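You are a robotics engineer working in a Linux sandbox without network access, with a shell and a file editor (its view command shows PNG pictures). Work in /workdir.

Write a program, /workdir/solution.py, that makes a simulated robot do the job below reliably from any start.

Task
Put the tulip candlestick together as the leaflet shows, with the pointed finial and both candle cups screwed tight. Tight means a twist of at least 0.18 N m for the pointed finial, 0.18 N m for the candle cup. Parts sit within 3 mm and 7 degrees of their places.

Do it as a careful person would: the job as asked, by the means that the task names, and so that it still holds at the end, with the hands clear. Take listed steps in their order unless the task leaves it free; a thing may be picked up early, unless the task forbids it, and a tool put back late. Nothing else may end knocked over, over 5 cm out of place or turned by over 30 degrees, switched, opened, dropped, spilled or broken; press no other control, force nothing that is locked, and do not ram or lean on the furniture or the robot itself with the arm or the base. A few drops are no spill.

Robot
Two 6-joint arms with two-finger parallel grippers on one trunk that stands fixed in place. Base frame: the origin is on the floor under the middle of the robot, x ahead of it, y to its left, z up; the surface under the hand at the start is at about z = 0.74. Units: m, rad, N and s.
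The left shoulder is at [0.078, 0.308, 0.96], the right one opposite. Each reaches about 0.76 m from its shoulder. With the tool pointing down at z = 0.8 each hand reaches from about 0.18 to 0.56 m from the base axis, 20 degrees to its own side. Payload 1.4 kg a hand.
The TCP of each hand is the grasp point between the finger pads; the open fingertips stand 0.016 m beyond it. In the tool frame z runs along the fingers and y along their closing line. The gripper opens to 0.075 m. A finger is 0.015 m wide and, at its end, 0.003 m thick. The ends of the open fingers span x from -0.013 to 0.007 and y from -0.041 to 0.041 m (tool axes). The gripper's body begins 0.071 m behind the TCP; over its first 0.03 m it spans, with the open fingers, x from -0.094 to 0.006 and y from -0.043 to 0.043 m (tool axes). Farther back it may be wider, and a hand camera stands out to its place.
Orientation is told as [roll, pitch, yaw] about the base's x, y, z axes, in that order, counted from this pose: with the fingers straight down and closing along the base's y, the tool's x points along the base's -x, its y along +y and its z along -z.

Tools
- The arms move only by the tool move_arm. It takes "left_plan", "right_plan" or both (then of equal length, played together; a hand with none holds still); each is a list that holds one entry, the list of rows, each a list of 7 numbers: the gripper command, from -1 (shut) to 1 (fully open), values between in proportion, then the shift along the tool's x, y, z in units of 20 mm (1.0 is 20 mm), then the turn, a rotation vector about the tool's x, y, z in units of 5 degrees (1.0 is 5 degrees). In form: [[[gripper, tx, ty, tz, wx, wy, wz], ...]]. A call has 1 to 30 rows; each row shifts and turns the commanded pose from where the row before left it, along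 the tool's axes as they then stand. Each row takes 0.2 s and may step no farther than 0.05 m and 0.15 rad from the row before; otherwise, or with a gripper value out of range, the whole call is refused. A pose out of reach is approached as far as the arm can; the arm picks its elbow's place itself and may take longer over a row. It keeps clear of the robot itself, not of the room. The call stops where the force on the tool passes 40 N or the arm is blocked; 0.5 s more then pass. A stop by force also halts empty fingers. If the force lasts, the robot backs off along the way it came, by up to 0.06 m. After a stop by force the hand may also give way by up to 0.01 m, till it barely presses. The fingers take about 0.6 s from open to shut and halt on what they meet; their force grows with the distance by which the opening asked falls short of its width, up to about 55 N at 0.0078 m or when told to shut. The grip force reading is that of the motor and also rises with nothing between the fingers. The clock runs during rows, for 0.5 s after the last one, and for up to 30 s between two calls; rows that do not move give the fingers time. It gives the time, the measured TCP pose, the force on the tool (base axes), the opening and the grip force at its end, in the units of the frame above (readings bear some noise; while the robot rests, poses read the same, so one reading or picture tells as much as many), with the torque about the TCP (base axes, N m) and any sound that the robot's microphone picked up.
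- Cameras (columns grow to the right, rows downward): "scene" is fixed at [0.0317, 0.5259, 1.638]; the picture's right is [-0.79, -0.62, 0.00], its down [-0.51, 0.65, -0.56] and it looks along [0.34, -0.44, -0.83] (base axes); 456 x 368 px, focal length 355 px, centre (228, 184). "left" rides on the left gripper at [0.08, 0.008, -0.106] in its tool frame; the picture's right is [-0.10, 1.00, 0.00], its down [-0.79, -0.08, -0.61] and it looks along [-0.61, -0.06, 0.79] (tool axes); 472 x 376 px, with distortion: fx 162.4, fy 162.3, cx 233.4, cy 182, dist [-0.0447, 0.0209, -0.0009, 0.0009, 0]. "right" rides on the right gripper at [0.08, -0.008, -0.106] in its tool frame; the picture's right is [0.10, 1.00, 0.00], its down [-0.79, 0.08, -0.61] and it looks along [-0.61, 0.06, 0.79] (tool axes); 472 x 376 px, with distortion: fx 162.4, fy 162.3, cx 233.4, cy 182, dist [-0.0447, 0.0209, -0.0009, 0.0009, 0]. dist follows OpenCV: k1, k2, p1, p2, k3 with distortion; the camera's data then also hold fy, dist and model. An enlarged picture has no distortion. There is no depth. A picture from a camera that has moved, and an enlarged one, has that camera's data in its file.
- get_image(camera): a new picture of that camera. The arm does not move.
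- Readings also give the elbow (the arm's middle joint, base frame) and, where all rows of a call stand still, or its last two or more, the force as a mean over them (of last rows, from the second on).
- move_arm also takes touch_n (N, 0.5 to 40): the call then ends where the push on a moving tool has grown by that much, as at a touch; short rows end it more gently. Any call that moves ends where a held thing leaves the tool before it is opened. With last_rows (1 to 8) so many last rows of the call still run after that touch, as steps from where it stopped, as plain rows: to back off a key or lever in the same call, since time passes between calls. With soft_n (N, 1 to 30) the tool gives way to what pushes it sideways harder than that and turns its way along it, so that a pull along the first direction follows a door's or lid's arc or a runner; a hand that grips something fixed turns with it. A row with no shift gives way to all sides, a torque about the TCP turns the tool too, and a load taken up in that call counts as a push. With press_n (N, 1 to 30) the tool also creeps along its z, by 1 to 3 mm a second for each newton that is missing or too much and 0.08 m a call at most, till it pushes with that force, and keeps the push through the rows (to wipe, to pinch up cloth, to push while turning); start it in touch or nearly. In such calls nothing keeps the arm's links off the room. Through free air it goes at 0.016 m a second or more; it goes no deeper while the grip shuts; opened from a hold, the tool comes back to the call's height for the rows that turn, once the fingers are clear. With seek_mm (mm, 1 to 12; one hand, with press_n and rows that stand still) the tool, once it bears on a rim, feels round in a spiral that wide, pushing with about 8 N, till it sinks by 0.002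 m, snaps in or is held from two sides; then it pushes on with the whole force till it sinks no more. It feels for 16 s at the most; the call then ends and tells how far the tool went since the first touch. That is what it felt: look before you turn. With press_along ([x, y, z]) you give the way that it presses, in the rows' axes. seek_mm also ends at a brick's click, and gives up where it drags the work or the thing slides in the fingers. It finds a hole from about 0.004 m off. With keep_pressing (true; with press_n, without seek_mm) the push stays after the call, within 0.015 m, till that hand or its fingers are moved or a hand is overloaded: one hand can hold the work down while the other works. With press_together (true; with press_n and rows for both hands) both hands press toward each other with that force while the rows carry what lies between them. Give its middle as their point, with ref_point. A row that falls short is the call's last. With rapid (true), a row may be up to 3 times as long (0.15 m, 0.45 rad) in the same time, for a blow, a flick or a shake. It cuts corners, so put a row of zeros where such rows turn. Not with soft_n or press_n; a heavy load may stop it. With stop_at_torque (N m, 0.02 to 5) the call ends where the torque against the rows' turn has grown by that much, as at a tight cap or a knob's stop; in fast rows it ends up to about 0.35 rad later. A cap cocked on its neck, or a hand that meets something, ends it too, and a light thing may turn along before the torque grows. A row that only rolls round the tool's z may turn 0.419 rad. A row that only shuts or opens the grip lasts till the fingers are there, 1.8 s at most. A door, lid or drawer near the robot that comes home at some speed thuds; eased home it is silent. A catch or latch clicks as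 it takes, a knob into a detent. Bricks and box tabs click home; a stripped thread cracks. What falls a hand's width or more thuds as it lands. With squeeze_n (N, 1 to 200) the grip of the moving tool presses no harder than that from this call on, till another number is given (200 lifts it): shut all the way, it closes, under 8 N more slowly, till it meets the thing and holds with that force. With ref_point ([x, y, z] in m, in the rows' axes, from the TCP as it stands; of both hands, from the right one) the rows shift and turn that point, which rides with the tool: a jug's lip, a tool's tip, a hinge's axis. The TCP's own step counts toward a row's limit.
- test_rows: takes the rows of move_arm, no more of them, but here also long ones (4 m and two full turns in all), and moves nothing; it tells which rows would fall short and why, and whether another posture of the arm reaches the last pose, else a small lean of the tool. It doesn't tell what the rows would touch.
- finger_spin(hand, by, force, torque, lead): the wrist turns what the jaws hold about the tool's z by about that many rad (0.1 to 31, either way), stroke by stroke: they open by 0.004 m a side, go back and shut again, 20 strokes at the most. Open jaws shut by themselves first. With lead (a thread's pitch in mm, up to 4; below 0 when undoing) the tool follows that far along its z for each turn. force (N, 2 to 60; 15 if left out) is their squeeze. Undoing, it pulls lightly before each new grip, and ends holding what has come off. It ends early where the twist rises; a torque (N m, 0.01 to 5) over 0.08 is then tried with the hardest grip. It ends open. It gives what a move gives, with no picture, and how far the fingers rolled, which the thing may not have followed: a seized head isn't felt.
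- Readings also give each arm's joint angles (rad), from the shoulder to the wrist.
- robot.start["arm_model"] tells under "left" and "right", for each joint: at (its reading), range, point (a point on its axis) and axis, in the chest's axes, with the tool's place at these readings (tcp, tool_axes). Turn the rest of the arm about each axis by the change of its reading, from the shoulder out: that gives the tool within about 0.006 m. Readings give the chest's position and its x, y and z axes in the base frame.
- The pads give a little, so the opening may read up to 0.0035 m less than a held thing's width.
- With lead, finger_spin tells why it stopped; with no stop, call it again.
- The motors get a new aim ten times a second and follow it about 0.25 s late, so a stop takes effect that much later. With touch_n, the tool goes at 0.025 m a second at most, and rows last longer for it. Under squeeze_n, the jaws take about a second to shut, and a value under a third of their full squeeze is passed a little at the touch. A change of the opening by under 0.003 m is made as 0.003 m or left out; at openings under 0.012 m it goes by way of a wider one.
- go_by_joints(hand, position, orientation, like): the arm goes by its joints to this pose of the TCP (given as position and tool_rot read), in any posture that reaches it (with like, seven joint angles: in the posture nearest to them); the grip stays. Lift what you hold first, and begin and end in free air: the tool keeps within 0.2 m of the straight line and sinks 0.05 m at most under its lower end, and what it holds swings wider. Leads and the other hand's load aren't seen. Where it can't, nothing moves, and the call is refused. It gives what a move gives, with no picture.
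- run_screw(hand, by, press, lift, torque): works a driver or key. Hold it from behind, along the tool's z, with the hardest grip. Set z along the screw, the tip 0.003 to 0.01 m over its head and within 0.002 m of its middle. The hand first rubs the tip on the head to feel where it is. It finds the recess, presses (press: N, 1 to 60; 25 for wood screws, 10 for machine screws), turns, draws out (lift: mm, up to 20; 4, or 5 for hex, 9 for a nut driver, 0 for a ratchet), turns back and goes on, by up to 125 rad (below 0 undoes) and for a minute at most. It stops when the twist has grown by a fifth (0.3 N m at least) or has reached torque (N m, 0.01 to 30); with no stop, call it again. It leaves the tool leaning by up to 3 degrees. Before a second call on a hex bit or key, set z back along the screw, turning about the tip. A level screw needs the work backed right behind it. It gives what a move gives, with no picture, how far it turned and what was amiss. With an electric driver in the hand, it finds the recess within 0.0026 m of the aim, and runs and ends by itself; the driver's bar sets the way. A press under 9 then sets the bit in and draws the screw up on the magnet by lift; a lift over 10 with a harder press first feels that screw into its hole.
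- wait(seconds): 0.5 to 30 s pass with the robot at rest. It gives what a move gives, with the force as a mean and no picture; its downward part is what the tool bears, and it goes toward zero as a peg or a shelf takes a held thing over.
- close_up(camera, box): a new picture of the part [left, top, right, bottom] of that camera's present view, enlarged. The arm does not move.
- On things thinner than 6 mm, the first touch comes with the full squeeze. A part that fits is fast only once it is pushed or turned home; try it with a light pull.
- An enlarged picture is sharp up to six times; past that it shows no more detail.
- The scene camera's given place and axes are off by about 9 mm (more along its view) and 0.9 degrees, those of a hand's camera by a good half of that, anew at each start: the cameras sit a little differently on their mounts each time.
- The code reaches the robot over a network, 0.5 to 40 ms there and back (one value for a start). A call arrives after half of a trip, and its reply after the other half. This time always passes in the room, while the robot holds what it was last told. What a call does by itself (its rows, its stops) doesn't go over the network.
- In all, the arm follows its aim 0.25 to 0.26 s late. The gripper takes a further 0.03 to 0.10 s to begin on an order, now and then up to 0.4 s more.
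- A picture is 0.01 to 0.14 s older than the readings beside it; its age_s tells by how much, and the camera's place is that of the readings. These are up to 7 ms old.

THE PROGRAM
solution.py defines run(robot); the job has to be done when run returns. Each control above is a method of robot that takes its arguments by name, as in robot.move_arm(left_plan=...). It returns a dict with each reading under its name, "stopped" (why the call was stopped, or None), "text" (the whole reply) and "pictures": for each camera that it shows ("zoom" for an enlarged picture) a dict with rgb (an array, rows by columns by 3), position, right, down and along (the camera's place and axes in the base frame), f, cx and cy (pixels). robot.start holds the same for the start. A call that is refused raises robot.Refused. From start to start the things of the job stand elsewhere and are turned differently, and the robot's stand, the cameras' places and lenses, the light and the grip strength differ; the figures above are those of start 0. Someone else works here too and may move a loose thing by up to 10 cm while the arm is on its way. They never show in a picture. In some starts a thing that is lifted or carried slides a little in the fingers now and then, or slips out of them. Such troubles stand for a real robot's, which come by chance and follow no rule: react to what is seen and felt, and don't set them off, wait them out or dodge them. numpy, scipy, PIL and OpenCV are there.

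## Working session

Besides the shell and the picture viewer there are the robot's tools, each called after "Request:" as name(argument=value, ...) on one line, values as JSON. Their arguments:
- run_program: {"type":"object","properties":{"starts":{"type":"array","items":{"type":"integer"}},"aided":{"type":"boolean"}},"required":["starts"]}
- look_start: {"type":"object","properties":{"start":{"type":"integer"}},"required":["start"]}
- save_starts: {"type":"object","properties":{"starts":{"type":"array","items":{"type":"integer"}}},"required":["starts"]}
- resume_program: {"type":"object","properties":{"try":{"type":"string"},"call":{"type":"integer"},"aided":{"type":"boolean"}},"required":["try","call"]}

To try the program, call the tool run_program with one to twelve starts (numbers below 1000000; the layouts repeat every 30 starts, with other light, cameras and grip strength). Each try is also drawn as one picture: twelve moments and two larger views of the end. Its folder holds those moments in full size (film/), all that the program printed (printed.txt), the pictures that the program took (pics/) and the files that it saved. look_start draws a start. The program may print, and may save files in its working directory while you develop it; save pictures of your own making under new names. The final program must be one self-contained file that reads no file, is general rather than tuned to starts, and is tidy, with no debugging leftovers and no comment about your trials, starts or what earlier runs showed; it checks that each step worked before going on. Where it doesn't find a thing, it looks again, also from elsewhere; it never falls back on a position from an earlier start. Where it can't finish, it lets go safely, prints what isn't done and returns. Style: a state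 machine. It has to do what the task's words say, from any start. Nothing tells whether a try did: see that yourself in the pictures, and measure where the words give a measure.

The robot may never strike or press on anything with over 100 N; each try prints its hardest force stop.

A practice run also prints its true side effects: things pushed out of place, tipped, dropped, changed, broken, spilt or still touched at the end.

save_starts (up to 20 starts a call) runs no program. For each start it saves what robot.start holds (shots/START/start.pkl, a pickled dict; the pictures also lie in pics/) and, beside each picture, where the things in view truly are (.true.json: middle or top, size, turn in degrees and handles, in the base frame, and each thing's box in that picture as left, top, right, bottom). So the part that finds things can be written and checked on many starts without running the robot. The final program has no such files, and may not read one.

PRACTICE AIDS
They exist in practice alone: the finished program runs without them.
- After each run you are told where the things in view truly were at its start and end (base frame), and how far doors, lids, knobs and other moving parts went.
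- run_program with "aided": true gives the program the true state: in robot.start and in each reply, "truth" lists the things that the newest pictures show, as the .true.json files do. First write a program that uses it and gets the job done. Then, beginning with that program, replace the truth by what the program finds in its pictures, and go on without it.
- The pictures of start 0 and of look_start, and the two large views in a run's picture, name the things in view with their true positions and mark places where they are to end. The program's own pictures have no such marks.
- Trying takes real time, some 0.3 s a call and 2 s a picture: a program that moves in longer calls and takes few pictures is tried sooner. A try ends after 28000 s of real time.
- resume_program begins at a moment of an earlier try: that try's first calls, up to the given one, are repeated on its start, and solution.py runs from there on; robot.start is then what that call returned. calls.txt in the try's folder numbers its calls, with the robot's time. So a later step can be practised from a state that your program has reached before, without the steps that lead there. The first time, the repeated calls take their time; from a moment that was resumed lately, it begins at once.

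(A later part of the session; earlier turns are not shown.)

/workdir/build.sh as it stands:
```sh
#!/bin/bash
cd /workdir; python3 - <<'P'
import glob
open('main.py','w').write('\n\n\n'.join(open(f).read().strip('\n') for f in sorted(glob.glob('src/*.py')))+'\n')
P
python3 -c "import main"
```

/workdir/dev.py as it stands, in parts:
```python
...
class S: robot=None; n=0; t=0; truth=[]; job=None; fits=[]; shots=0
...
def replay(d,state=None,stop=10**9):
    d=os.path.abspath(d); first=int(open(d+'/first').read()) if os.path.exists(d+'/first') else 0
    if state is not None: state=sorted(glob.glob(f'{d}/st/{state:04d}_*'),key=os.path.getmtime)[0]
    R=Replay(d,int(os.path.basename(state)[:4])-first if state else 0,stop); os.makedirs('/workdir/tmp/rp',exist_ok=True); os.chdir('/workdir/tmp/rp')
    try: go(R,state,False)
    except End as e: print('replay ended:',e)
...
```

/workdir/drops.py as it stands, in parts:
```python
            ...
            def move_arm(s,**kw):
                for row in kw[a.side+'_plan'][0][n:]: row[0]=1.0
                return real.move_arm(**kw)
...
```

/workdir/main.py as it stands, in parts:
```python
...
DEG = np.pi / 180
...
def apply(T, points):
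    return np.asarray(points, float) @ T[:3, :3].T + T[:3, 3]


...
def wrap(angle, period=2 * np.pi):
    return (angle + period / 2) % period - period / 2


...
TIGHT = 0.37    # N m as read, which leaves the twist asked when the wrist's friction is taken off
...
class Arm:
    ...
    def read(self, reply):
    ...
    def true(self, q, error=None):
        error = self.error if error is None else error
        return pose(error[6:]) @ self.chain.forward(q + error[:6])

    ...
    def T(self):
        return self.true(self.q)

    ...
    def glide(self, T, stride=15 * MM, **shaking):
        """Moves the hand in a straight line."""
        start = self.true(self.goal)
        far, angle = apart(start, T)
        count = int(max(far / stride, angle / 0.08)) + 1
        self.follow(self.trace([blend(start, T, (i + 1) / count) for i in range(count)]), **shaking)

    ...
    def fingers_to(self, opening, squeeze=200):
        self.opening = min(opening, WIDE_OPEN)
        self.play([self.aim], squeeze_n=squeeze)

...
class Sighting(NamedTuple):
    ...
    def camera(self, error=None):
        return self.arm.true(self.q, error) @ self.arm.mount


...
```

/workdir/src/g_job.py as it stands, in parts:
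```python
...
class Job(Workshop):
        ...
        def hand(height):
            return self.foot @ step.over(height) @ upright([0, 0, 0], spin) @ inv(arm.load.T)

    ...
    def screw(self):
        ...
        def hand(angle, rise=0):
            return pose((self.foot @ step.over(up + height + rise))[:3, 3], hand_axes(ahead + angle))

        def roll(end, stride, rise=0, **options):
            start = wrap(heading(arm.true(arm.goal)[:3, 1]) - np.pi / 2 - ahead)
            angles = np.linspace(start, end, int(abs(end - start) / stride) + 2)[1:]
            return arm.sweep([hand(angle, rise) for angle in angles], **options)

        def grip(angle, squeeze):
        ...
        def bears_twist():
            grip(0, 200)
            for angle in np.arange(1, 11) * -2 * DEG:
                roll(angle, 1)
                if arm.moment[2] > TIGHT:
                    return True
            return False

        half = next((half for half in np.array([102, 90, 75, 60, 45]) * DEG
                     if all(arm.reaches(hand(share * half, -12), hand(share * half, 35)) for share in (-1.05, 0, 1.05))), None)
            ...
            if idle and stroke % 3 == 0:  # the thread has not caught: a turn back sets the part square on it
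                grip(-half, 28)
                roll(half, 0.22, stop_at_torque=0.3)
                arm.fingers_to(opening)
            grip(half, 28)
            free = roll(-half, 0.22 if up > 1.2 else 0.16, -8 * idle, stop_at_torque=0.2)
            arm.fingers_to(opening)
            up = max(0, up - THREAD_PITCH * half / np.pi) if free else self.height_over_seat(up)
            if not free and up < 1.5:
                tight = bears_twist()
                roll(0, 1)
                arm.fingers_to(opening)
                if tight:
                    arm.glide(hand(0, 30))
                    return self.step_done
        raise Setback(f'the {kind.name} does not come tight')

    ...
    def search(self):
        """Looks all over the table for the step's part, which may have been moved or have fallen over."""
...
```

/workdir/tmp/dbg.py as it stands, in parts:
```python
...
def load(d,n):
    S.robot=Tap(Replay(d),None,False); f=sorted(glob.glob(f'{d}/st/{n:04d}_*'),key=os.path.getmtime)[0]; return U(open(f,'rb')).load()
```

View /workdir/start0/pics/000_scene.png

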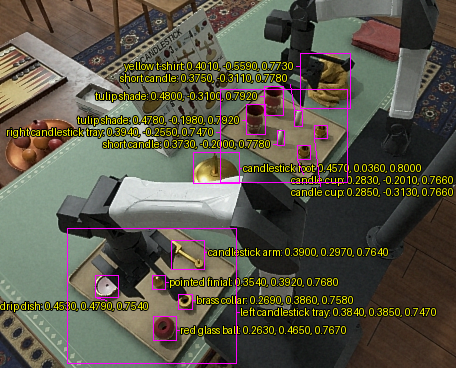

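```bash
cd /workdir; cat > tmp/tight.py <<'P'
import pickle,numpy as np,sys,re
sys.path.insert(0,'/workdir')
from main import *
d=sys.argv[1]; L=open(d+'/log.txt').read().split('\n')
ends=[]; k=False
for l in L:
    if '== screw' in l: k=True
    if '== step_done' in l and k: ends.append((int(l[1:].split()[0]),l.split('step_done ')[1].split(' real')[0])); k=False
f=open(d+'/rec.pkl','rb'); pickle.load(f); R=[None]
while True:
    try: name,kw,r=pickle.load(f)
    except EOFError: break
    if not isinstance(r,str): R.append((name,kw,{k:v for k,v in r.items() if k!='pictures'},list(r.get('pictures',{}))))
back=int(sys.argv[2])
for e,kind in ends:
    print('---',kind)
    for n in range(e-back,e+5):
        name,kw,r,pics=R[n]
        tr=[(round(t['centre'][1],3),t['yaw'],round(t['centre'][2],4)) for t in (r.get('truth') or []) if t['name'].endswith(kind) and t['centre'][2]>0.8]
        if name=='move_arm':
            s='left' if 'left_plan' in kw else 'right'; P=np.array(kw[s+'_plan'][0])
            print(n,s[0],f'rows {len(P)} cmd roll {P[:,6].sum()*5:6.1f} grip {P[-1,0]:.1f} q6 {np.degrees(r[s+"_joint angles"][6]):7.1f} yaw {np.degrees(r[s+"_tool_rot"][2]):7.1f} Mz {r[s+"_moment"][2]:5.2f} gap {r[s+"_finger_gap"]*1e3:.1f} F {r[s+"_grasp_force"]}',bool(r['stopped']),tr,pics)
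        else: print(n,name,tr)
P
python3 tmp/tight.py runs/033_start55 20 | cut -c1-170
```

```text
--- finial
546 l rows 11 cmd roll -204.0 grip 0.3 q6    99.6 yaw    60.1 Mz -0.03 gap 48.7 F 0.1 False [(0.016, -5.0, 0.87)] []
547 l rows 1 cmd roll    0.0 grip -1.0 q6    99.7 yaw    60.2 Mz -0.02 gap 29.0 F 29.3 False [(0.016, -5.0, 0.87)] []
548 l rows 23 cmd roll  204.0 grip -1.0 q6   -45.4 yaw   -95.4 Mz -0.11 gap 28.8 F 27.7 True [(0.016, -153.0, 0.87)] []
549 l rows 1 cmd roll   -0.0 grip 0.3 q6   -45.0 yaw   -95.0 Mz -0.03 gap 48.7 F 0.0 False [(0.016, -153.0, 0.87)] []
550 get_image [(0.016, -153.0, 0.87)]
551 close_up [(0.016, -153.0, 0.87)]
552 get_image [(0.016, -153.0, 0.87)]
553 close_up [(0.016, -153.0, 0.87)]
554 l rows 3 cmd roll  -54.0 grip 0.3 q6     4.6 yaw   -41.0 Mz -0.06 gap 48.7 F 0.0 False [(0.016, -153.0, 0.87)] []
555 l rows 3 cmd roll    0.3 grip 0.3 q6     4.6 yaw   -40.9 Mz  0.02 gap 48.7 F 0.0 False [(0.016, -153.0, 0.87)] []
556 l rows 3 cmd roll    0.4 grip 0.3 q6     4.2 yaw   -41.2 Mz  0.02 gap 48.7 F 0.1 False [(0.016, -153.0, 0.87)] []
557 l rows 3 cmd roll    0.4 grip 0.3 q6     4.2 yaw   -41.3 Mz  0.02 gap 48.7 F 0.1 False [(0.016, -153.0, 0.87)] []
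558 l rows 1 cmd roll    0.0 grip -1.0 q6     4.2 yaw   -41.3 Mz -0.02 gap 28.8 F 59.7 False [(0.016, -153.0, 0.87)] []
559 l rows 1 cmd roll    2.0 grip -1.0 q6     3.9 yaw   -41.7 Mz  0.19 gap 28.8 F 59.7 False [(0.016, -153.0, 0.87)] []
560 l rows 1 cmd roll    2.0 grip -1.0 q6     2.9 yaw   -42.8 Mz  0.26 gap 28.8 F 60.0 False [(0.016, -154.0, 0.87)] []
561 l rows 1 cmd roll    2.0 grip -1.0 q6     1.4 yaw   -44.5 Mz  0.35 gap 28.8 F 59.8 False [(0.016, -156.0, 0.87)] []
562 l rows 1 cmd roll    2.0 grip -1.0 q6    -0.2 yaw   -46.2 Mz  0.35 gap 28.8 F 59.8 False [(0.016, -158.0, 0.87)] []
563 l rows 1 cmd roll    2.0 grip -1.0 q6    -1.7 yaw   -48.0 Mz  0.44 gap 28.8 F 60.4 False [(0.016, -159.0, 0.87)] []
564 l rows 1 cmd roll  -10.0 grip -1.0 q6     1.8 yaw   -44.0 Mz -0.36 gap 28.8 F 60.4 False [(0.016, -156.0, 0.87)] []
565 l rows 1 cmd roll    0.0 grip 0.3 q6     3.3 yaw   -42.3 Mz -0.04 gap 48.7 F 0.1 False [(0.016, -156.0, 0.87)] []
566 l rows 2 cmd roll    0.0 grip 0.3 q6     3.4 yaw   -42.1 Mz -0.02 gap 48.7 F 0.0 False [(0.016, -156.0, 0.87)] []
567 l rows 22 cmd roll  -67.9 grip 1.0 q6     4.2 yaw    26.6 Mz -0.05 gap 74.6 F 0.0 False [(0.016, -156.0, 0.87)] []
568 wait [(0.016, -156.0, 0.87)]
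569 wait [(0.016, -156.0, 0.87)]
570 get_image [(0.016, -156.0, 0.87)]
--- candle cup
794 l rows 1 cmd roll    0.0 grip -1.0 q6    99.0 yaw    69.9 Mz -0.01 gap 30.2 F 29.1 False [(0.101, 1.0, 0.876)] []
795 l rows 23 cmd roll  204.0 grip -1.0 q6    43.3 yaw    12.1 Mz -0.11 gap 30.2 F 29.4 True [(0.101, -56.0, 0.876)] []
796 l rows 1 cmd roll    0.0 grip 0.3 q6    43.7 yaw    12.5 Mz -0.02 gap 50.4 F 0.1 False [(0.101, -56.0, 0.876)] []
797 get_image [(0.101, -56.0, 0.876)]
798 close_up [(0.101, -56.0, 0.876)]
799 get_image [(0.101, -56.0, 0.876)]
800 close_up [(0.101, -56.0, 0.876)]
801 l rows 3 cmd roll   44.9 grip 0.3 q6     3.3 yaw   -31.2 Mz  0.03 gap 50.4 F 0.1 False [(0.101, -56.0, 0.876)] []
802 l rows 3 cmd roll    0.8 grip 0.3 q6     3.2 yaw   -32.3 Mz  0.00 gap 50.4 F 0.1 False [(0.101, -56.0, 0.876)] []
803 l rows 1 cmd roll    0.0 grip -1.0 q6     3.2 yaw   -32.3 Mz  0.02 gap 29.5 F 60.0 False [(0.101, -56.0, 0.876)] []
804 l rows 1 cmd roll    2.0 grip -1.0 q6     2.3 yaw   -33.4 Mz  0.10 gap 29.5 F 59.1 False [(0.101, -56.0, 0.876)] []
805 l rows 1 cmd roll    2.0 grip -1.0 q6     0.6 yaw   -35.2 Mz  0.10 gap 29.3 F 58.6 False [(0.101, -56.0, 0.876)] []
806 l rows 1 cmd roll    2.0 grip -1.0 q6    -0.7 yaw   -36.8 Mz  0.21 gap 29.3 F 58.0 False [(0.101, -56.0, 0.876)] []
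807 l rows 1 cmd roll    2.0 grip -1.0 q6    -1.9 yaw   -38.0 Mz  0.27 gap 29.0 F 56.8 False [(0.101, -56.0, 0.876)] []
808 l rows 1 cmd roll    2.0 grip -1.0 q6    -3.3 yaw   -39.6 Mz  0.34 gap 29.0 F 56.7 False [(0.101, -57.0, 0.876)] []
809 l rows 1 cmd roll    2.0 grip -1.0 q6    -5.0 yaw   -41.6 Mz  0.34 gap 29.0 F 56.6 False [(0.101, -59.0, 0.876)] []
810 l rows 1 cmd roll    2.0 grip -1.0 q6    -6.3 yaw   -43.1 Mz  0.36 gap 29.0 F 56.2 False [(0.101, -60.0, 0.876)] []
811 l rows 1 cmd roll    2.0 grip -1.0 q6    -7.8 yaw   -44.8 Mz  0.41 gap 29.0 F 56.5 False [(0.101, -62.0, 0.876)] []
812 l rows 1 cmd roll  -16.0 grip -1.0 q6     0.6 yaw   -35.1 Mz -0.26 gap 29.0 F 56.8 False [(0.101, -54.0, 0.876)] []
813 l rows 1 cmd roll    0.0 grip 0.3 q6     2.3 yaw   -33.4 Mz -0.03 gap 49.9 F 0.0 False [(0.101, -54.0, 0.876)] []
814 l rows 3 cmd roll    0.0 grip 0.3 q6     2.8 yaw   -33.0 Mz -0.02 gap 49.9 F 0.1 False [(0.101, -54.0, 0.876)] []
815 r rows 14 cmd roll   53.5 grip 0.5 q6     0.8 yaw    -9.0 Mz  0.01 gap 55.7 F 0.0 False [(0.101, -54.0, 0.876)] []
816 wait [(0.101, -54.0, 0.876)]
817 get_image [(0.101, -54.0, 0.876)]
818 close_up [(0.101, -54.0, 0.876)]
--- candle cup
928 r rows 1 cmd roll    0.0 grip 0.3 q6    95.2 yaw   -63.2 Mz  0.03 gap 50.4 F 0.2 False [(0.101, -54.0, 0.876), (-0.069, -16.0, 0.876)] []
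929 r rows 11 cmd roll -204.0 grip 0.3 q6   -94.1 yaw   139.5 Mz -0.06 gap 50.4 F 0.1 False [(0.101, -54.0, 0.876), (-0.069, -16.0, 0.876)] []
930 r rows 1 cmd roll    0.0 grip -1.0 q6   -94.4 yaw   139.8 Mz -0.03 gap 30.0 F 28.8 False [(0.1, -54.0, 0.876), (-0.07, -16.0, 0.876)] []
931 r rows 23 cmd roll  204.0 grip -1.0 q6   -70.1 yaw   115.3 Mz -0.05 gap 30.2 F 29.1 True [(0.1, -54.0, 0.876), (-0.07, -39.0, 0.876)] []
932 r rows 1 cmd roll   -0.0 grip 0.3 q6   -70.1 yaw   115.3 Mz  0.01 gap 50.2 F 0.0 False [(0.1, -54.0, 0.876), (-0.07, -39.0, 0.876)] []
933 get_image [(0.1, -54.0, 0.876), (-0.07, -39.0, 0.876)]
934 close_up [(0.1, -54.0, 0.876), (-0.07, -39.0, 0.876)]
935 get_image [(0.1, -54.0, 0.876), (-0.07, -39.0, 0.876)]
936 close_up [(0.1, -54.0, 0.876), (-0.07, -39.0, 0.876)]
937 r rows 5 cmd roll   76.9 grip 0.3 q6     0.0 yaw    39.6 Mz  0.05 gap 50.2 F 0.0 False [(0.1, -54.0, 0.876), (-0.07, -39.0, 0.876)] []
938 r rows 3 cmd roll    2.2 grip 0.3 q6     1.5 yaw    37.2 Mz  0.02 gap 50.2 F 0.0 False [(0.1, -54.0, 0.876), (-0.07, -39.0, 0.876)] []
939 r rows 3 cmd roll   -0.0 grip 0.3 q6     1.4 yaw    36.9 Mz -0.02 gap 50.2 F 0.1 False [(0.1, -54.0, 0.876), (-0.07, -39.0, 0.876)] []
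940 r rows 1 cmd roll    0.0 grip -1.0 q6     1.4 yaw    36.9 Mz  0.02 gap 29.3 F 60.4 False [(0.1, -54.0, 0.876), (-0.07, -39.0, 0.876)] []
941 r rows 1 cmd roll    2.0 grip -1.0 q6     1.5 yaw    36.7 Mz  0.17 gap 29.3 F 59.9 False [(0.1, -54.0, 0.876), (-0.07, -39.0, 0.876)] []
942 r rows 1 cmd roll    2.0 grip -1.0 q6     2.7 yaw    35.4 Mz  0.27 gap 29.3 F 59.8 False [(0.1, -54.0, 0.876), (-0.07, -40.0, 0.876)] []
943 r rows 1 cmd roll    2.0 grip -1.0 q6     4.1 yaw    33.8 Mz  0.24 gap 29.3 F 60.3 False [(0.1, -54.0, 0.876), (-0.07, -41.0, 0.876)] []
944 r rows 1 cmd roll    2.0 grip -1.0 q6     5.6 yaw    32.1 Mz  0.34 gap 29.3 F 59.9 False [(0.1, -54.0, 0.876), (-0.07, -43.0, 0.876)] []
945 r rows 1 cmd roll    2.0 grip -1.0 q6     7.2 yaw    30.3 Mz  0.42 gap 29.3 F 60.2 False [(0.1, -54.0, 0.876), (-0.07, -44.0, 0.876)] []
946 r rows 1 cmd roll  -10.0 grip -1.0 q6     3.7 yaw    34.3 Mz -0.29 gap 29.3 F 60.7 False [(0.1, -54.0, 0.876), (-0.07, -41.0, 0.876)] []
947 r rows 1 cmd roll    0.0 grip 0.3 q6     2.1 yaw    35.9 Mz -0.02 gap 50.4 F 0.1 False [(0.1, -54.0, 0.876), (-0.07, -41.0, 0.876)] []
948 r rows 2 cmd roll   -0.0 grip 0.3 q6     1.8 yaw    36.2 Mz -0.03 gap 50.4 F 0.0 False [(0.1, -54.0, 0.876), (-0.07, -41.0, 0.876)] []
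949 r rows 9 cmd roll   25.5 grip 0.1 q6     0.8 yaw    10.1 Mz -0.03 gap 43.2 F 0.1 False [(0.1, -54.0, 0.876), (-0.07, -41.0, 0.876)] []
950 wait [(0.1, -54.0, 0.876), (-0.07, -41.0, 0.876)]
951 get_image [(0.1, -54.0, 0.876), (-0.07, -41.0, 0.876)]
952 close_up [(0.1, -54.0, 0.876), (-0.07, -41.0, 0.876)]
```

```bash
cd /workdir; cat > tmp/tight.py <<'P'
import pickle,numpy as np,sys,re
back=int(sys.argv[1])
for d in sys.argv[2:]:
    L=open(d+'/log.txt').read().split('\n')
    ends=[]; k=False
    for l in L:
        if '== screw' in l: k=True
        if '== step_done' in l and k: ends.append((int(l[1:].split()[0]),l.split('step_done ')[1].split(' real')[0])); k=False
    f=open(d+'/rec.pkl','rb'); pickle.load(f); R=[None]
    while True:
        try: name,kw,r=pickle.load(f)
        except EOFError: break
        if not isinstance(r,str): R.append((name,kw,{k:v for k,v in r.items() if k!='pictures'}))
    for e,kind in ends:
        out=[]; n0=max(n for n in range(e) if R[n] and R[n][1].get('stop_at_torque'))
        for n in range(n0,e+1):
            name,kw,r=R[n]
            if name!='move_arm': continue
            s='left' if 'left_plan' in kw else 'right'; P=np.array(kw[s+'_plan'][0])
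            if P[-1,0]>-1 and n<e: continue
            tr=r.get('truth') or []
            c=[t for t in tr if t['name'].endswith(kind) and t['centre'][2]>0.8]
            c=min(c,key=lambda t:np.linalg.norm(np.array(t['centre'][:2])-r[s+'_position'][:2])) if c else {'yaw':np.nan}
            foot=next((t['yaw'] for t in tr if t['name'].endswith('foot')),np.nan); arm=next((t['yaw'] for t in tr if t['name'].endswith(' arm')),np.nan)
            out.append(f"{r[s+'_moment'][2]:.2f}/{c['yaw']:.0f}/{arm:.0f}/{foot:.0f}")
        print(d[-7:],kind[-6:],' '.join(out))
P
echo "Mz/part/arm/foot"; python3 tmp/tight.py 0 runs/033_start55 runs/033_start56 runs/033_start48 runs/033_start52 | cut -c1-260; grep -n "roll(0\|bears_twist\|def tighten\|TIGHT" tmp/solution_v2.py
```

```text
Mz/part/arm/foot
start55 finial -0.11/-153/-89/-91 -0.02/-153/-89/-91 0.19/-153/-89/-91 0.26/-154/-89/-91 0.35/-156/-89/-91 0.35/-158/-89/-91 0.44/-159/-89/-91 -0.36/-156/-89/-91 -0.02/-156/-89/-91
start55 le cup -0.11/-56/-89/-91 0.02/-56/-89/-91 0.10/-56/-89/-91 0.10/-56/-89/-91 0.21/-56/-89/-91 0.27/-56/-89/-91 0.34/-57/-89/-91 0.34/-59/-89/-91 0.36/-60/-89/-91 0.41/-62/-89/-91 -0.26/-54/-89/-91 -0.02/-54/-89/-91
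start55 le cup -0.05/-39/-90/-91 0.02/-39/-90/-91 0.17/-39/-90/-91 0.27/-40/-90/-91 0.24/-41/-90/-91 0.34/-43/-90/-91 0.42/-44/-90/-91 -0.29/-41/-90/-91 -0.03/-41/-90/-91
start56 finial -0.10/-159/-83/-82 0.04/-159/-83/-82 0.23/-159/-83/-82 0.32/-159/-83/-82 0.40/-161/-83/-82 -0.18/-161/-83/-82 -0.01/-161/-83/-82
start56 le cup -0.03/-24/-83/-82 -0.07/-24/-83/-82 0.07/-24/-83/-82 0.12/-24/-83/-82 0.22/-24/-83/-82 0.24/-25/-83/-82 0.29/-27/-83/-82 0.32/-28/-83/-82 0.38/-30/-83/-82 -0.19/-22/-83/-82 -0.06/-22/-83/-82
start56 le cup -0.06/-62/-83/-83 0.04/-62/-83/-83 0.16/-62/-83/-83 0.21/-64/-83/-83 0.23/-65/-83/-83 0.29/-67/-83/-83 0.33/-69/-83/-83 0.38/-70/-83/-83 -0.26/-69/-83/-83 -0.02/-69/-83/-83
start48 finial -0.11/-163/-97/-97 0.04/-163/-97/-97 0.25/-163/-97/-97 0.49/-163/-97/-97 -0.05/-163/-97/-97 0.00/-163/-97/-97
start48 le cup -0.10/-56/-97/-98 -0.04/-56/-97/-98 0.16/-56/-97/-98 0.35/-57/-97/-98 0.25/-57/-97/-98 0.22/-57/-97/-98 0.30/-57/-97/-98 0.31/-58/-97/-98 0.39/-59/-98/-98 -0.20/-51/-98/-98 -0.05/-51/-98/-98
start48 le cup -0.10/-39/-98/-98 0.02/-39/-98/-98 0.16/-39/-98/-98 0.25/-39/-98/-98 0.25/-40/-98/-98 0.32/-41/-98/-98 0.28/-42/-98/-98 0.52/-43/-98/-98 -0.20/-38/-98/-98 -0.02/-38/-98/-98
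start52 finial -0.07/-153/-101/-102 -0.05/-153/-101/-102 0.20/-153/-101/-102 0.30/-154/-101/-102 0.34/-156/-101/-102 0.38/-158/-101/-102 -0.28/-156/-101/-102 -0.03/-156/-101/-102
start52 le cup -0.07/60/-101/-102 0.04/60/-101/-102 0.19/60/-101/-102 0.39/60/-101/-102 -0.07/60/-101/-102 -0.01/60/-101/-102
start52 le cup -0.07/-38/-101/-102 -0.02/-38/-101/-102 0.15/-38/-101/-102 0.26/-40/-101/-102 0.28/-41/-101/-102 0.39/-42/-101/-102 -0.17/-41/-101/-102 0.00/-41/-101/-102
351:TIGHT = 0.37    # N m as read, which leaves the twist asked when the wrist's friction is taken off
1636:        def bears_twist():
1640:                if arm.moment[2] > TIGHT:
1665:                tight = bears_twist()
1666:                roll(0, 1)
```

```bash
cd /workdir; cat > solution.py <<'P'
import numpy as np
def run(robot):
    out=open('out.txt','w',buffering=1)
    s='left'
    def go(grip,deg,tag='',n=1,**k):
        r=robot.move_arm(**{s+'_plan':[[[grip,0,0,0,0,0,deg/5/n]]*n]},**k)
        tr=r.get('truth') or []
        c=[t for t in tr if t['name'].endswith(('cup','finial')) and t['centre'][2]>0.8]
        c=min(c,key=lambda t:np.linalg.norm(np.array(t['centre'][:2])-r[s+'_position'][:2]))
        y=[t['yaw'] for t in tr if t['name'].endswith((' arm','foot'))]
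        ex=[l for l in r['text'].split('\n') if l.strip() and not l.startswith(('t:','left_','right_','chest '))]
        out.write(f"{tag} {deg:+.0f} hand {np.degrees(r[s+'_tool_rot'][2]):.1f} Mz {r[s+'_moment'][2]:.2f} part {c['yaw']:.0f} {y} gap {r[s+'_finger_gap']*1e3:.1f} {' '.join(ex)[:100]}\n")
        return r
    for i in range(20):
        if go(-1,2,'tighten')[s+'_moment'][2]>0.45: break
    go(0.3,0,'open'); go(0.3,0,'open')
    for i in range(3): go(0.3,2,'air')
    for i in range(5): go(0.3,-2,'air')
    go(0.3,4,'air'); go(-1,0,'shut',squeeze_n=200)
    for i in range(16): go(-1,-2,'loosen')
    for i in range(60):
        r=go(-1,3,'again')
        if r[s+'_moment'][2]>1.4 or 'crack' in r['text']: break
    go(0.3,0,'open')
P
```

```text
(no output)
```

Request:
resume_program(try="033_start55", call=803, aided=true)

```text
start 55: the program ran to its end; ended at 871 s after 97 calls; force stops 0; side effects: laleh finial is still touched; laleh cup0 is still touched; picture: runs/034_start55/film.png
truly, at the start (base frame, m): candlestick foot middle [0.556, 0.083, 0.8], turned -94.0 degrees; red glass ball middle [0.36, 0.476, 0.767], turned -84.0 degrees; brass collar middle [0.369, 0.398, 0.758], turned -84.0 degrees; candlestick arm middle [0.494, 0.313, 0.764], turned 6.0 degrees; drip dish middle [0.549, 0.497, 0.754], turned -84.0 degrees; short candle middle [0.431, -0.225, 0.778], turned -90.0 degrees; tulip shade middle [0.536, -0.225, 0.792], turned -90.0 degrees; drip dish middle [0.588, 0.418, 0.754], turned -84.0 degrees; short candle middle [0.431, -0.337, 0.778], turned -90.0 degrees; tulip shade middle [0.536, -0.336, 0.792], turned -90.0 degrees; pointed finial middle [0.453, 0.407, 0.768], turned -84.0 degrees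; candle cup middle [0.341, -0.225, 0.766], turned -90.0 degrees; candle cup middle [0.341, -0.337, 0.766], turned -90.0 degrees; left candlestick tray middle [0.484, 0.401, 0.747], turned -84.0 degrees; right candlestick tray middle [0.451, -0.281, 0.747], turned -90.0 degrees
truly, at the end (base frame, m): candlestick foot middle [0.339, 0.016, 0.8], turned -91.0 degrees; red glass ball middle [0.34, 0.016, 0.789], turned -161.0 degrees; brass collar middle [0.34, 0.016, 0.822], turned -154.0 degrees; candlestick arm middle [0.339, 0.016, 0.852], turned -91.0 degrees; drip dish middle [0.338, -0.068, 0.856], turned -160.0 degrees; short candle middle [0.431, -0.225, 0.778], turned -90.0 degrees; tulip shade middle [0.536, -0.225, 0.792], turned -90.0 degrees; drip dish middle [0.341, 0.101, 0.856], turned -134.0 degrees; short candle middle [0.431, -0.337, 0.778], turned -90.0 degrees; tulip shade middle [0.536, -0.336, 0.792], turned -90.0 degrees; pointed finial middle [0.339, 0.016, 0.87], turned -157.0 degrees; candle cup middle [0.34, 0.101, 0.876], turned -75.0 degrees; right candlestick tray middle [0.451, -0.281, 0.747], turned -90.0 degrees; left candlestick tray middle [0.484, 0.401, 0.747], turned -84.0 degrees
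```

```bash
cd /workdir; cut -c1-110 runs/034_start55/out.txt
```

```text
tighten +2 hand -33.4 Mz 0.14 part -56 [-91.0, -89.0] gap 29.5 left joints allow a turn about the tool's z of:
tighten +2 hand -35.3 Mz 0.04 part -56 [-91.0, -89.0] gap 29.3 left joints allow a turn about the tool's z of:
tighten +2 hand -36.7 Mz 0.18 part -56 [-91.0, -89.0] gap 29.3 left joints allow a turn about the tool's z of:
tighten +2 hand -38.1 Mz 0.24 part -56 [-91.0, -89.0] gap 29.0 left joints allow a turn about the tool's z of:
tighten +2 hand -39.7 Mz 0.32 part -57 [-91.0, -89.0] gap 29.0 left joints allow a turn about the tool's z of:
tighten +2 hand -41.2 Mz 0.38 part -59 [-91.0, -89.0] gap 29.0 left joints allow a turn about the tool's z of:
tighten +2 hand -43.1 Mz 0.39 part -60 [-91.0, -89.0] gap 29.0 left joints allow a turn about the tool's z of:
tighten +2 hand -44.8 Mz 0.47 part -62 [-91.0, -89.0] gap 29.0 left joints allow a turn about the tool's z of:
open +0 hand -47.8 Mz 0.04 part -62 [-91.0, -89.0] gap 49.0 left joints allow a turn about the tool's z of: [1
open +0 hand -47.9 Mz 0.02 part -62 [-91.0, -89.0] gap 49.0 left joints allow a turn about the tool's z of: [1
air +2 hand -50.2 Mz 0.02 part -62 [-91.0, -89.0] gap 49.0 left joints allow a turn about the tool's z of: [1.
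air +2 hand -52.2 Mz 0.04 part -62 [-91.0, -89.0] gap 49.0 left joints allow a turn about the tool's z of: [1.
air +2 hand -54.0 Mz 0.03 part -62 [-91.0, -89.0] gap 49.0 left joints allow a turn about the tool's z of: [1.
air -2 hand -53.2 Mz -0.03 part -62 [-91.0, -89.0] gap 49.0 left joints allow a turn about the tool's z of: [1
air -2 hand -51.1 Mz -0.03 part -62 [-91.0, -89.0] gap 49.0 left joints allow a turn about the tool's z of: [1
air -2 hand -49.4 Mz -0.01 part -62 [-91.0, -89.0] gap 49.0 left joints allow a turn about the tool's z of: [1
air -2 hand -47.5 Mz -0.01 part -62 [-91.0, -89.0] gap 49.0 left joints allow a turn about the tool's z of: [1
air -2 hand -45.4 Mz -0.06 part -62 [-91.0, -89.0] gap 49.0 left joints allow a turn about the tool's z of: [1
air +4 hand -48.3 Mz 0.04 part -62 [-91.0, -89.0] gap 49.0 left joints allow a turn about the tool's z of: [1.
shut +0 hand -48.4 Mz 0.08 part -62 [-91.0, -89.0] gap 29.5 left joints allow a turn about the tool's z of: [1
loosen -2 hand -47.8 Mz -0.03 part -62 [-91.0, -89.0] gap 29.3 left joints allow a turn about the tool's z of:
loosen -2 hand -46.4 Mz -0.18 part -62 [-91.0, -89.0] gap 29.3 left joints allow a turn about the tool's z of:
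loosen -2 hand -45.1 Mz -0.19 part -62 [-91.0, -89.0] gap 29.3 left joints allow a turn about the tool's z of:
loosen -2 hand -43.7 Mz -0.24 part -62 [-91.0, -89.0] gap 29.0 left joints allow a turn about the tool's z of:
loosen -2 hand -42.6 Mz -0.37 part -61 [-91.0, -89.0] gap 29.0 left joints allow a turn about the tool's z of:
loosen -2 hand -40.2 Mz -0.36 part -59 [-91.0, -89.0] gap 29.0 left joints allow a turn about the tool's z of:
loosen -2 hand -38.1 Mz -0.33 part -57 [-91.0, -89.0] gap 29.0 left joints allow a turn about the tool's z of:
loosen -2 hand -35.7 Mz -0.27 part -54 [-91.0, -89.0] gap 29.0 left joints allow a turn about the tool's z of:
loosen -2 hand -33.0 Mz -0.23 part -52 [-91.0, -89.0] gap 29.0 left joints allow a turn about the tool's z of:
loosen -2 hand -30.8 Mz -0.18 part -49 [-91.0, -89.0] gap 29.0 left joints allow a turn about the tool's z of:
loosen -2 hand -28.3 Mz -0.10 part -47 [-91.0, -89.0] gap 29.0 left joints allow a turn about the tool's z of:
loosen -2 hand -26.5 Mz -0.08 part -45 [-91.0, -89.0] gap 29.0 left joints allow a turn about the tool's z of:
loosen -2 hand -24.4 Mz -0.08 part -43 [-91.0, -89.0] gap 29.0 left joints allow a turn about the tool's z of:
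loosen -2 hand -22.3 Mz -0.09 part -41 [-91.0, -89.0] gap 29.0 left joints allow a turn about the tool's z of:
loosen -2 hand -20.0 Mz -0.05 part -38 [-91.0, -89.0] gap 29.0 left joints allow a turn about the tool's z of:
loosen -2 hand -18.1 Mz -0.05 part -36 [-91.0, -89.0] gap 29.0 left joints allow a turn about the tool's z of:
again +3 hand -19.0 Mz -0.01 part -37 [-91.0, -89.0] gap 29.0 left joints allow a turn about the tool's z of: 
again +3 hand -21.5 Mz 0.04 part -39 [-91.0, -89.0] gap 29.0 left joints allow a turn about the tool's z of: [
again +3 hand -24.4 Mz 0.07 part -42 [-91.0, -89.0] gap 29.0 left joints allow a turn about the tool's z of: [
again +3 hand -27.3 Mz 0.14 part -45 [-91.0, -89.0] gap 29.0 left joints allow a turn about the tool's z of: [
again +3 hand -30.3 Mz 0.11 part -48 [-91.0, -89.0] gap 29.0 left joints allow a turn about the tool's z of: [
again +3 hand -32.7 Mz 0.15 part -50 [-91.0, -89.0] gap 29.0 left joints allow a turn about the tool's z of: [
again +3 hand -35.6 Mz 0.25 part -53 [-91.0, -89.0] gap 29.0 left joints allow a turn about the tool's z of: [
again +3 hand -38.0 Mz 0.31 part -56 [-91.0, -89.0] gap 29.0 left joints allow a turn about the tool's z of: [
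again +3 hand -40.8 Mz 0.39 part -58 [-91.0, -89.0] gap 29.0 left joints allow a turn about the tool's z of: [
again +3 hand -43.0 Mz 0.39 part -60 [-91.0, -89.0] gap 29.0 left joints allow a turn about the tool's z of: [
again +3 hand -45.7 Mz 0.51 part -63 [-91.0, -89.0] gap 29.0 left joints allow a turn about the tool's z of: [
again +3 hand -48.1 Mz 0.54 part -65 [-91.0, -89.0] gap 29.0 left joints allow a turn about the tool's z of: [
again +3 hand -50.7 Mz 0.60 part -67 [-91.0, -89.0] gap 29.0 left joints allow a turn about the tool's z of: [
again +3 hand -53.4 Mz 0.70 part -69 [-91.0, -89.0] gap 29.0 left joints allow a turn about the tool's z of: [
again +3 hand -56.1 Mz 0.74 part -71 [-91.0, -89.0] gap 29.3 left joints allow a turn about the tool's z of: [
again +3 hand -58.7 Mz 0.74 part -73 [-91.0, -90.0] gap 29.3 left joints allow a turn about the tool's z of: [
again +3 hand -61.7 Mz 0.85 part -74 [-91.0, -90.0] gap 29.3 left joints allow a turn about the tool's z of: [
again +3 hand -65.3 Mz 0.68 part -75 [-91.0, -90.0] gap 29.5 left joints allow a turn about the tool's z of: [
again +3 hand -69.1 Mz 0.61 part -75 [-91.0, -90.0] gap 29.8 left joints allow a turn about the tool's z of: [
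again +3 hand -75.6 Mz 0.20 part -75 [-91.0, -90.0] gap 27.1 left joints allow a turn about the tool's z of: [
again +3 hand -77.7 Mz 0.20 part -75 [-91.0, -90.0] gap 26.9 left joints allow a turn about the tool's z of: [
again +3 hand -82.0 Mz 0.00 part -75 [-91.0, -91.0] gap 0.0 left joints allow a turn about the tool's z of: [1
again +3 hand -84.8 Mz 0.05 part -75 [-91.0, -91.0] gap 0.0 left joints allow a turn about the tool's z of: [1
again +3 hand -87.3 Mz 0.01 part -75 [-91.0, -91.0] gap 0.0 left joints allow a turn about the tool's z of: [1
again +3 hand -90.5 Mz 0.05 part -75 [-91.0, -91.0] gap 0.0 left joints allow a turn about the tool's z of: [1
again +3 hand -93.5 Mz 0.03 part -75 [-91.0, -91.0] gap 0.0 left joints allow a turn about the tool's z of: [1
again +3 hand -96.7 Mz 0.03 part -75 [-91.0, -91.0] gap 0.0 left joints allow a turn about the tool's z of: [1
again +3 hand -99.7 Mz 0.03 part -75 [-91.0, -91.0] gap 0.0 left joints allow a turn about the tool's z of: [1
again +3 hand -102.5 Mz 0.04 part -75 [-91.0, -91.0] gap 0.0 left joints allow a turn about the tool's z of: [
again +3 hand -105.6 Mz 0.02 part -75 [-91.0, -91.0] gap 0.0 left joints allow a turn about the tool's z of: [
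again +3 hand -108.7 Mz 0.05 part -75 [-91.0, -91.0] gap 0.0 left joints allow a turn about the tool's z of: [
again +3 hand -111.7 Mz 0.03 part -75 [-91.0, -91.0] gap 0.0 left joints allow a turn about the tool's z of: [
again +3 hand -114.4 Mz 0.03 part -75 [-91.0, -91.0] gap 0.0 left joints allow a turn about the tool's z of: [
again +3 hand -117.5 Mz 0.04 part -75 [-91.0, -91.0] gap 0.0 left joints allow a turn about the tool's z of: [
again +3 hand -120.7 Mz 0.04 part -75 [-91.0, -91.0] gap 0.0 left joints allow a turn about the tool's z of: [
again +3 hand -123.4 Mz 0.03 part -75 [-91.0, -91.0] gap 0.0 left joints allow a turn about the tool's z of: [
again +3 hand -126.5 Mz 0.02 part -75 [-91.0, -91.0] gap 0.0 left joints allow a turn about the tool's z of: [
again +3 hand -129.7 Mz 0.04 part -75 [-91.0, -91.0] gap 0.0 left joints allow a turn about the tool's z of: [
again +3 hand -132.6 Mz -0.03 part -75 [-91.0, -91.0] gap 0.0 left joints allow a turn about the tool's z of: 
again +3 hand -135.5 Mz 0.00 part -75 [-91.0, -91.0] gap 0.0 left joints allow a turn about the tool's z of: [
again +3 hand -138.6 Mz 0.01 part -75 [-91.0, -91.0] gap 0.0 left joints allow a turn about the tool's z of: [
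again +3 hand -141.5 Mz 0.01 part -75 [-91.0, -91.0] gap 0.0 left joints allow a turn about the tool's z of: [
again +3 hand -144.4 Mz 0.02 part -75 [-91.0, -91.0] gap 0.0 left joints allow a turn about the tool's z of: [
again +3 hand -147.7 Mz 0.00 part -75 [-91.0, -91.0] gap 0.0 left joints allow a turn about the tool's z of: [
again +3 hand -150.9 Mz 0.02 part -75 [-91.0, -91.0] gap 0.0 left joints allow a turn about the tool's z of: [
again +3 hand -153.8 Mz 0.02 part -75 [-91.0, -91.0] gap 0.0 left joints allow a turn about the tool's z of: [
again +3 hand -156.7 Mz 0.07 part -75 [-91.0, -91.0] gap 0.0 left joints allow a turn about the tool's z of: [
again +3 hand -159.7 Mz 0.04 part -75 [-91.0, -91.0] gap 0.0 left joints allow a turn about the tool's z of: [
again +3 hand -161.1 Mz 0.03 part -75 [-91.0, -91.0] gap 0.0 left joints allow a turn about the tool's z of: [
again +3 hand -161.1 Mz 0.04 part -75 [-91.0, -91.0] gap 0.0 left joints allow a turn about the tool's z of: [
again +3 hand -161.2 Mz -0.05 part -75 [-91.0, -91.0] gap 0.0 left joints allow a turn about the tool's z of: 
again +3 hand -161.3 Mz 0.07 part -75 [-91.0, -91.0] gap 0.0 left joints allow a turn about the tool's z of: [
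again +3 hand -161.4 Mz 0.00 part -75 [-91.0, -91.0] gap 0.0 left joints allow a turn about the tool's z of: [
again +3 hand -161.5 Mz 0.06 part -75 [-91.0, -91.0] gap 0.0 left joints allow a turn about the tool's z of: [
again +3 hand -161.7 Mz -0.02 part -75 [-91.0, -91.0] gap 0.0 left joints allow a turn about the tool's z of: 
again +3 hand -161.7 Mz 0.01 part -75 [-91.0, -91.0] gap 0.0 left joints allow a turn about the tool's z of: [
again +3 hand -162.2 Mz 0.02 part -75 [-91.0, -91.0] gap 0.0 left joints allow a turn about the tool's z of: [
again +3 hand -162.3 Mz 0.01 part -75 [-91.0, -91.0] gap 0.0 left joints allow a turn about the tool's z of: [
again +3 hand -162.4 Mz 0.03 part -75 [-91.0, -91.0] gap 0.0 left joints allow a turn about the tool's z of: [
again +3 hand -162.6 Mz -0.01 part -75 [-91.0, -91.0] gap 0.0 left joints allow a turn about the tool's z of: 
open +0 hand -163.3 Mz 0.04 part -75 [-91.0, -91.0] gap 47.5 left joints allow a turn about the tool's z of: [
```

```bash
cd /workdir; python3 - <<'P'
p='src/g_job.py'; s=open(p).read()
s=s.replace('''            grip(0, 200)
            for angle in np.arange(1, 11) * -2 * DEG:
                roll(angle, 1)
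                if arm.moment[2] > TIGHT:
                    return True
            return False
''','''            grip(0, 200)
            twists = [0]
            while min(twists[-2:]) < TIGHT and len(twists) < 19:
                roll(-1.5 * DEG * len(twists), 1)
                twists.append(arm.moment[2])
            arm.fingers_to(opening)  # at once: any turn back would slacken the part
            return min(twists[-2:]) >= TIGHT
''')
s=s.replace('''            if not free and up < 1.5:
                tight = bears_twist()
                roll(0, 1)
                arm.fingers_to(opening)
                if tight:
                    arm.glide(hand(0, 30))
                    return self.step_done
''','''            if not free and up < 1.5 and bears_twist():
                arm.glide(hand(0, 30))
                return self.step_done
''')
open(p,'w').write(s)
P
./build.sh
cat > tmp/yaws.py <<'P'
import pickle,numpy as np,sys,re
for d in sys.argv[1:]:
    L=open(d+'/log.txt').read().split('\n')
    marks={int(l[1:].split()[0]):l.split('== ')[1].split(' real')[0] for l in L if '== step_done' in l or '== check arm' in l or '== screw' in l}
    est=[l.split('yaw')[-1] for l in L if '] foot [' in l]
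    ms=[re.search(r'yaw(\S+)',l)[1] for l in L if 'meas' in l and ' yaw' in l]
    f=open(d+'/rec.pkl','rb'); pickle.load(f); n=0; out=[]; T={}
    while True:
        try: name,kw,r=pickle.load(f)
        except EOFError: break
        if isinstance(r,str): continue
        n+=1
        for t in r.get('truth') or []: T[t['name'].split()[-1]]=t
        if n in marks and T['arm']['centre'][2]>0.84: out.append(f"{(T['arm']['yaw']-T['foot']['yaw']+90)%180-90:.0f}")
        last=r.get('truth') or []
    print(d[-7:],'key est err',est[-1],'meas',ms,'arm-foot',' '.join(out))
P
python3 tmp/yaws.py runs/033_start* runs/031_start4[0-5]; python3 -c "
import json;print([t for t in json.load(open('/workdir/shots/0/pics/000_scene.true.json'))][:1])" 2>/dev/null | cut -c1-600
```

```text
start46 key est err 0.4 meas ['0.6', '-0.0', '0.3', '-0.1', '-0.1'] arm-foot -1 -1 -1 -1 -1 -1 -1 -1 -1 -1 -1 -1 -1 -1
start48 key est err -2.5 meas ['0.5', '-0.7', '-0.1', '-0.0', '0.2'] arm-foot 0 0 0 0 0 0 0 0 0 0 0 0 0 0
start49 key est err -1.0 meas ['1.4', '-0.5', '0.4', '0.1', '0.2'] arm-foot 0 0 0 0 0 0 0 0 0 0 0 0 0 0
start50 key est err 1.0 meas ['1.6', '0.6', '0.7', '-0.2', '-0.3'] arm-foot -3 -3 -3 -3 -3 -3 -3 -4 -4 -3 -3 -3 -3 -3
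start51 key est err 1.0 meas ['1.5', '0.2', '0.4', '-0.1', '-0.1'] arm-foot -2 -2 -2 -2 -2 -2 -2 -1 -1 -1 -1 -1 -1 -1
start52 key est err 2.0 meas ['-0.1', '-0.6', '-0.1', '-0.0', '-0.0'] arm-foot 1 1 1 1 1 1 1 1 1 1 1 1 1 1
start53 key est err 0.2 meas ['0.8', '-0.1', '-0.3', '0.1', '0.2'] arm-foot -1 -1 -1 -1 -1 -1 -1 -1 -1 -1 -1 -1 -1 -1
start54 key est err 1.4 meas ['1.6', '-0.2', '-0.1', '0.1', '0.0'] arm-foot -1 -1 -1 -1 -1 -1 -1 -2 -2 -2 -2 -2 -2 -2
start55 key est err 1.0 meas ['0.9', '-1.3', '-0.3', '0.2', '-0.1', '-0.4', '-0.1', '0.1', '0.2'] arm-foot 2 2 2 2 2 2 2 2 2 1 1 1 1 1
start56 key est err 1.5 meas ['1.0', '0.1', '-0.3', '-0.1', '0.0'] arm-foot -1 -1 -1 -1 -1 -1 -1 -1 -1 0 0 0 0 0
start57 key est err 1.0 meas ['0.3', '-0.2', '0.3', '-0.2', '-0.2'] arm-foot 0 0 0 0 0 0 0 0 0 0 0 0 0 0
start58 key est err -1.7 meas ['1.1', '-0.2', '0.1', '-0.0', '0.1'] arm-foot 0 0 0 0 0 0 0 0 0 -1 -1 -1 -1 -1
start40 key est err -0.5 meas ['0.9', '0.0', '-0.3', '-0.1', '-0.0', '-0.1', '-0.1', '0.1', '0.1'] arm-foot 0 0 0 0 0 0 0 0 0 1 1 1 1 1
start41 key est err 0.1 meas ['1.0', '0.2', '0.1', '-0.1', '-0.2'] arm-foot -1 -1 -1 -1 -1 -1 -1 -2 -2 -2 -2 -2 -2 -2
start42 key est err -2.9 meas ['2.0', '0.3', '0.1', '-0.1', '-0.1'] arm-foot -1 -1 -1 -1 -1 -1 -1 0 0 -1 -1 -1 -1 -1
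start43 key est err 1.8 meas ['0.7', '0.7', '0.1', '-0.3', '-0.0', '-0.0'] arm-foot -1 -1 -1 -1 -1 -1 -1 -1 -1 -1 -1 -1 -1 -1
start44 key est err 1.8 meas ['0.8', '-0.4', '0.0', '0.0', '-0.0'] arm-foot 0 0 0 0 0 0 0 0 0 0 0 0 0 0
start45 key est err -1.6 meas ['0.2', '-0.0', '-0.0', '-0.0', '-0.0'] arm-foot 0 0 0 0 0 0 0 0 0 0 0 0 0 0
['time_s']
```

```bash
cd /workdir; cat > tmp/keydump.py <<'P'
import sys,os,io,contextlib; sys.path.insert(0,'/workdir')
import dev; from dev import *
import main as M
d=sys.argv[1]; out=[]
old=M.key_yaw
def ky(s):
    y=old(s); tf=[t for t in S.truth if t['name'].endswith('foot')][0]
    out.append(dict(est=y,true=tf['yaw'],views=[(x.camera(),x.T,x.view.pictures[-1].rgb.clip(0,255).astype(np.uint8),x.view.pictures[-1].f,x.view.pictures[-1].centre,x.arm.side) for x in s]))
    return y
M.key_yaw=ky
dev.show=lambda *a,**k:None
with contextlib.redirect_stdout(io.StringIO()): dev.replay(d,None,225)
pickle.dump(out,open('/workdir/tmp/key_'+d[-2:]+'.pkl','wb')); print(d,[(round(np.degrees(wrap(o['est']-o['true']*DEG,np.pi)),1),len(o['views'])) for o in out])
P
ls -d runs/033_start* | xargs -P2 -n1 python3 tmp/keydump.py
python3 - <<'P'
import pickle,numpy as np,cv2
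from main import *
rows=[]
for n in (50,48,55):
    o=pickle.load(open(f'tmp/key_{n}.pkl','rb'))[1]; row=[]
    for C,T,rgb,f,c,side in o['views'][:8]:
        p=apply(T,[0,0,0.104]); u,v=(p[:2]/p[2]*f+c).astype(int)
        row.append(cv2.resize(np.pad(rgb,((60,60),(60,60),(0,0)))[v+10:v+110,u+25:u+95],None,fx=3.3,fy=3.3,interpolation=cv2.INTER_CUBIC))
    rows.append(np.hstack(row))
cv2.imwrite('tmp/a.png',np.vstack(rows)[...,::-1])
P
```

```text
runs/033_start48 [(np.float64(0.9), 6), (np.float64(-2.5), 8)]
runs/033_start46 [(np.float64(-0.0), 9), (np.float64(0.4), 8)]
runs/033_start49 [(np.float64(-0.0), 10), (np.float64(-1.0), 8)]
runs/033_start50 [(np.float64(-0.4), 8), (np.float64(1.0), 8)]
runs/033_start51 [(np.float64(2.0), 9), (np.float64(1.0), 9)]
runs/033_start52 [(np.float64(1.9), 8), (np.float64(2.0), 8)]
runs/033_start53 [(np.float64(0.0), 9), (np.float64(0.2), 8)]
runs/033_start54 [(np.float64(0.9), 10), (np.float64(1.4), 9)]
runs/033_start55 [(np.float64(-2.0), 9), (np.float64(1.0), 8)]
runs/033_start56 [(np.float64(0.0), 9), (np.float64(1.5), 8)]
runs/033_start57 [(np.float64(1.3), 9), (np.float64(1.0), 8)]
runs/033_start58 [(np.float64(-1.0), 10), (np.float64(-1.7), 8)]
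```

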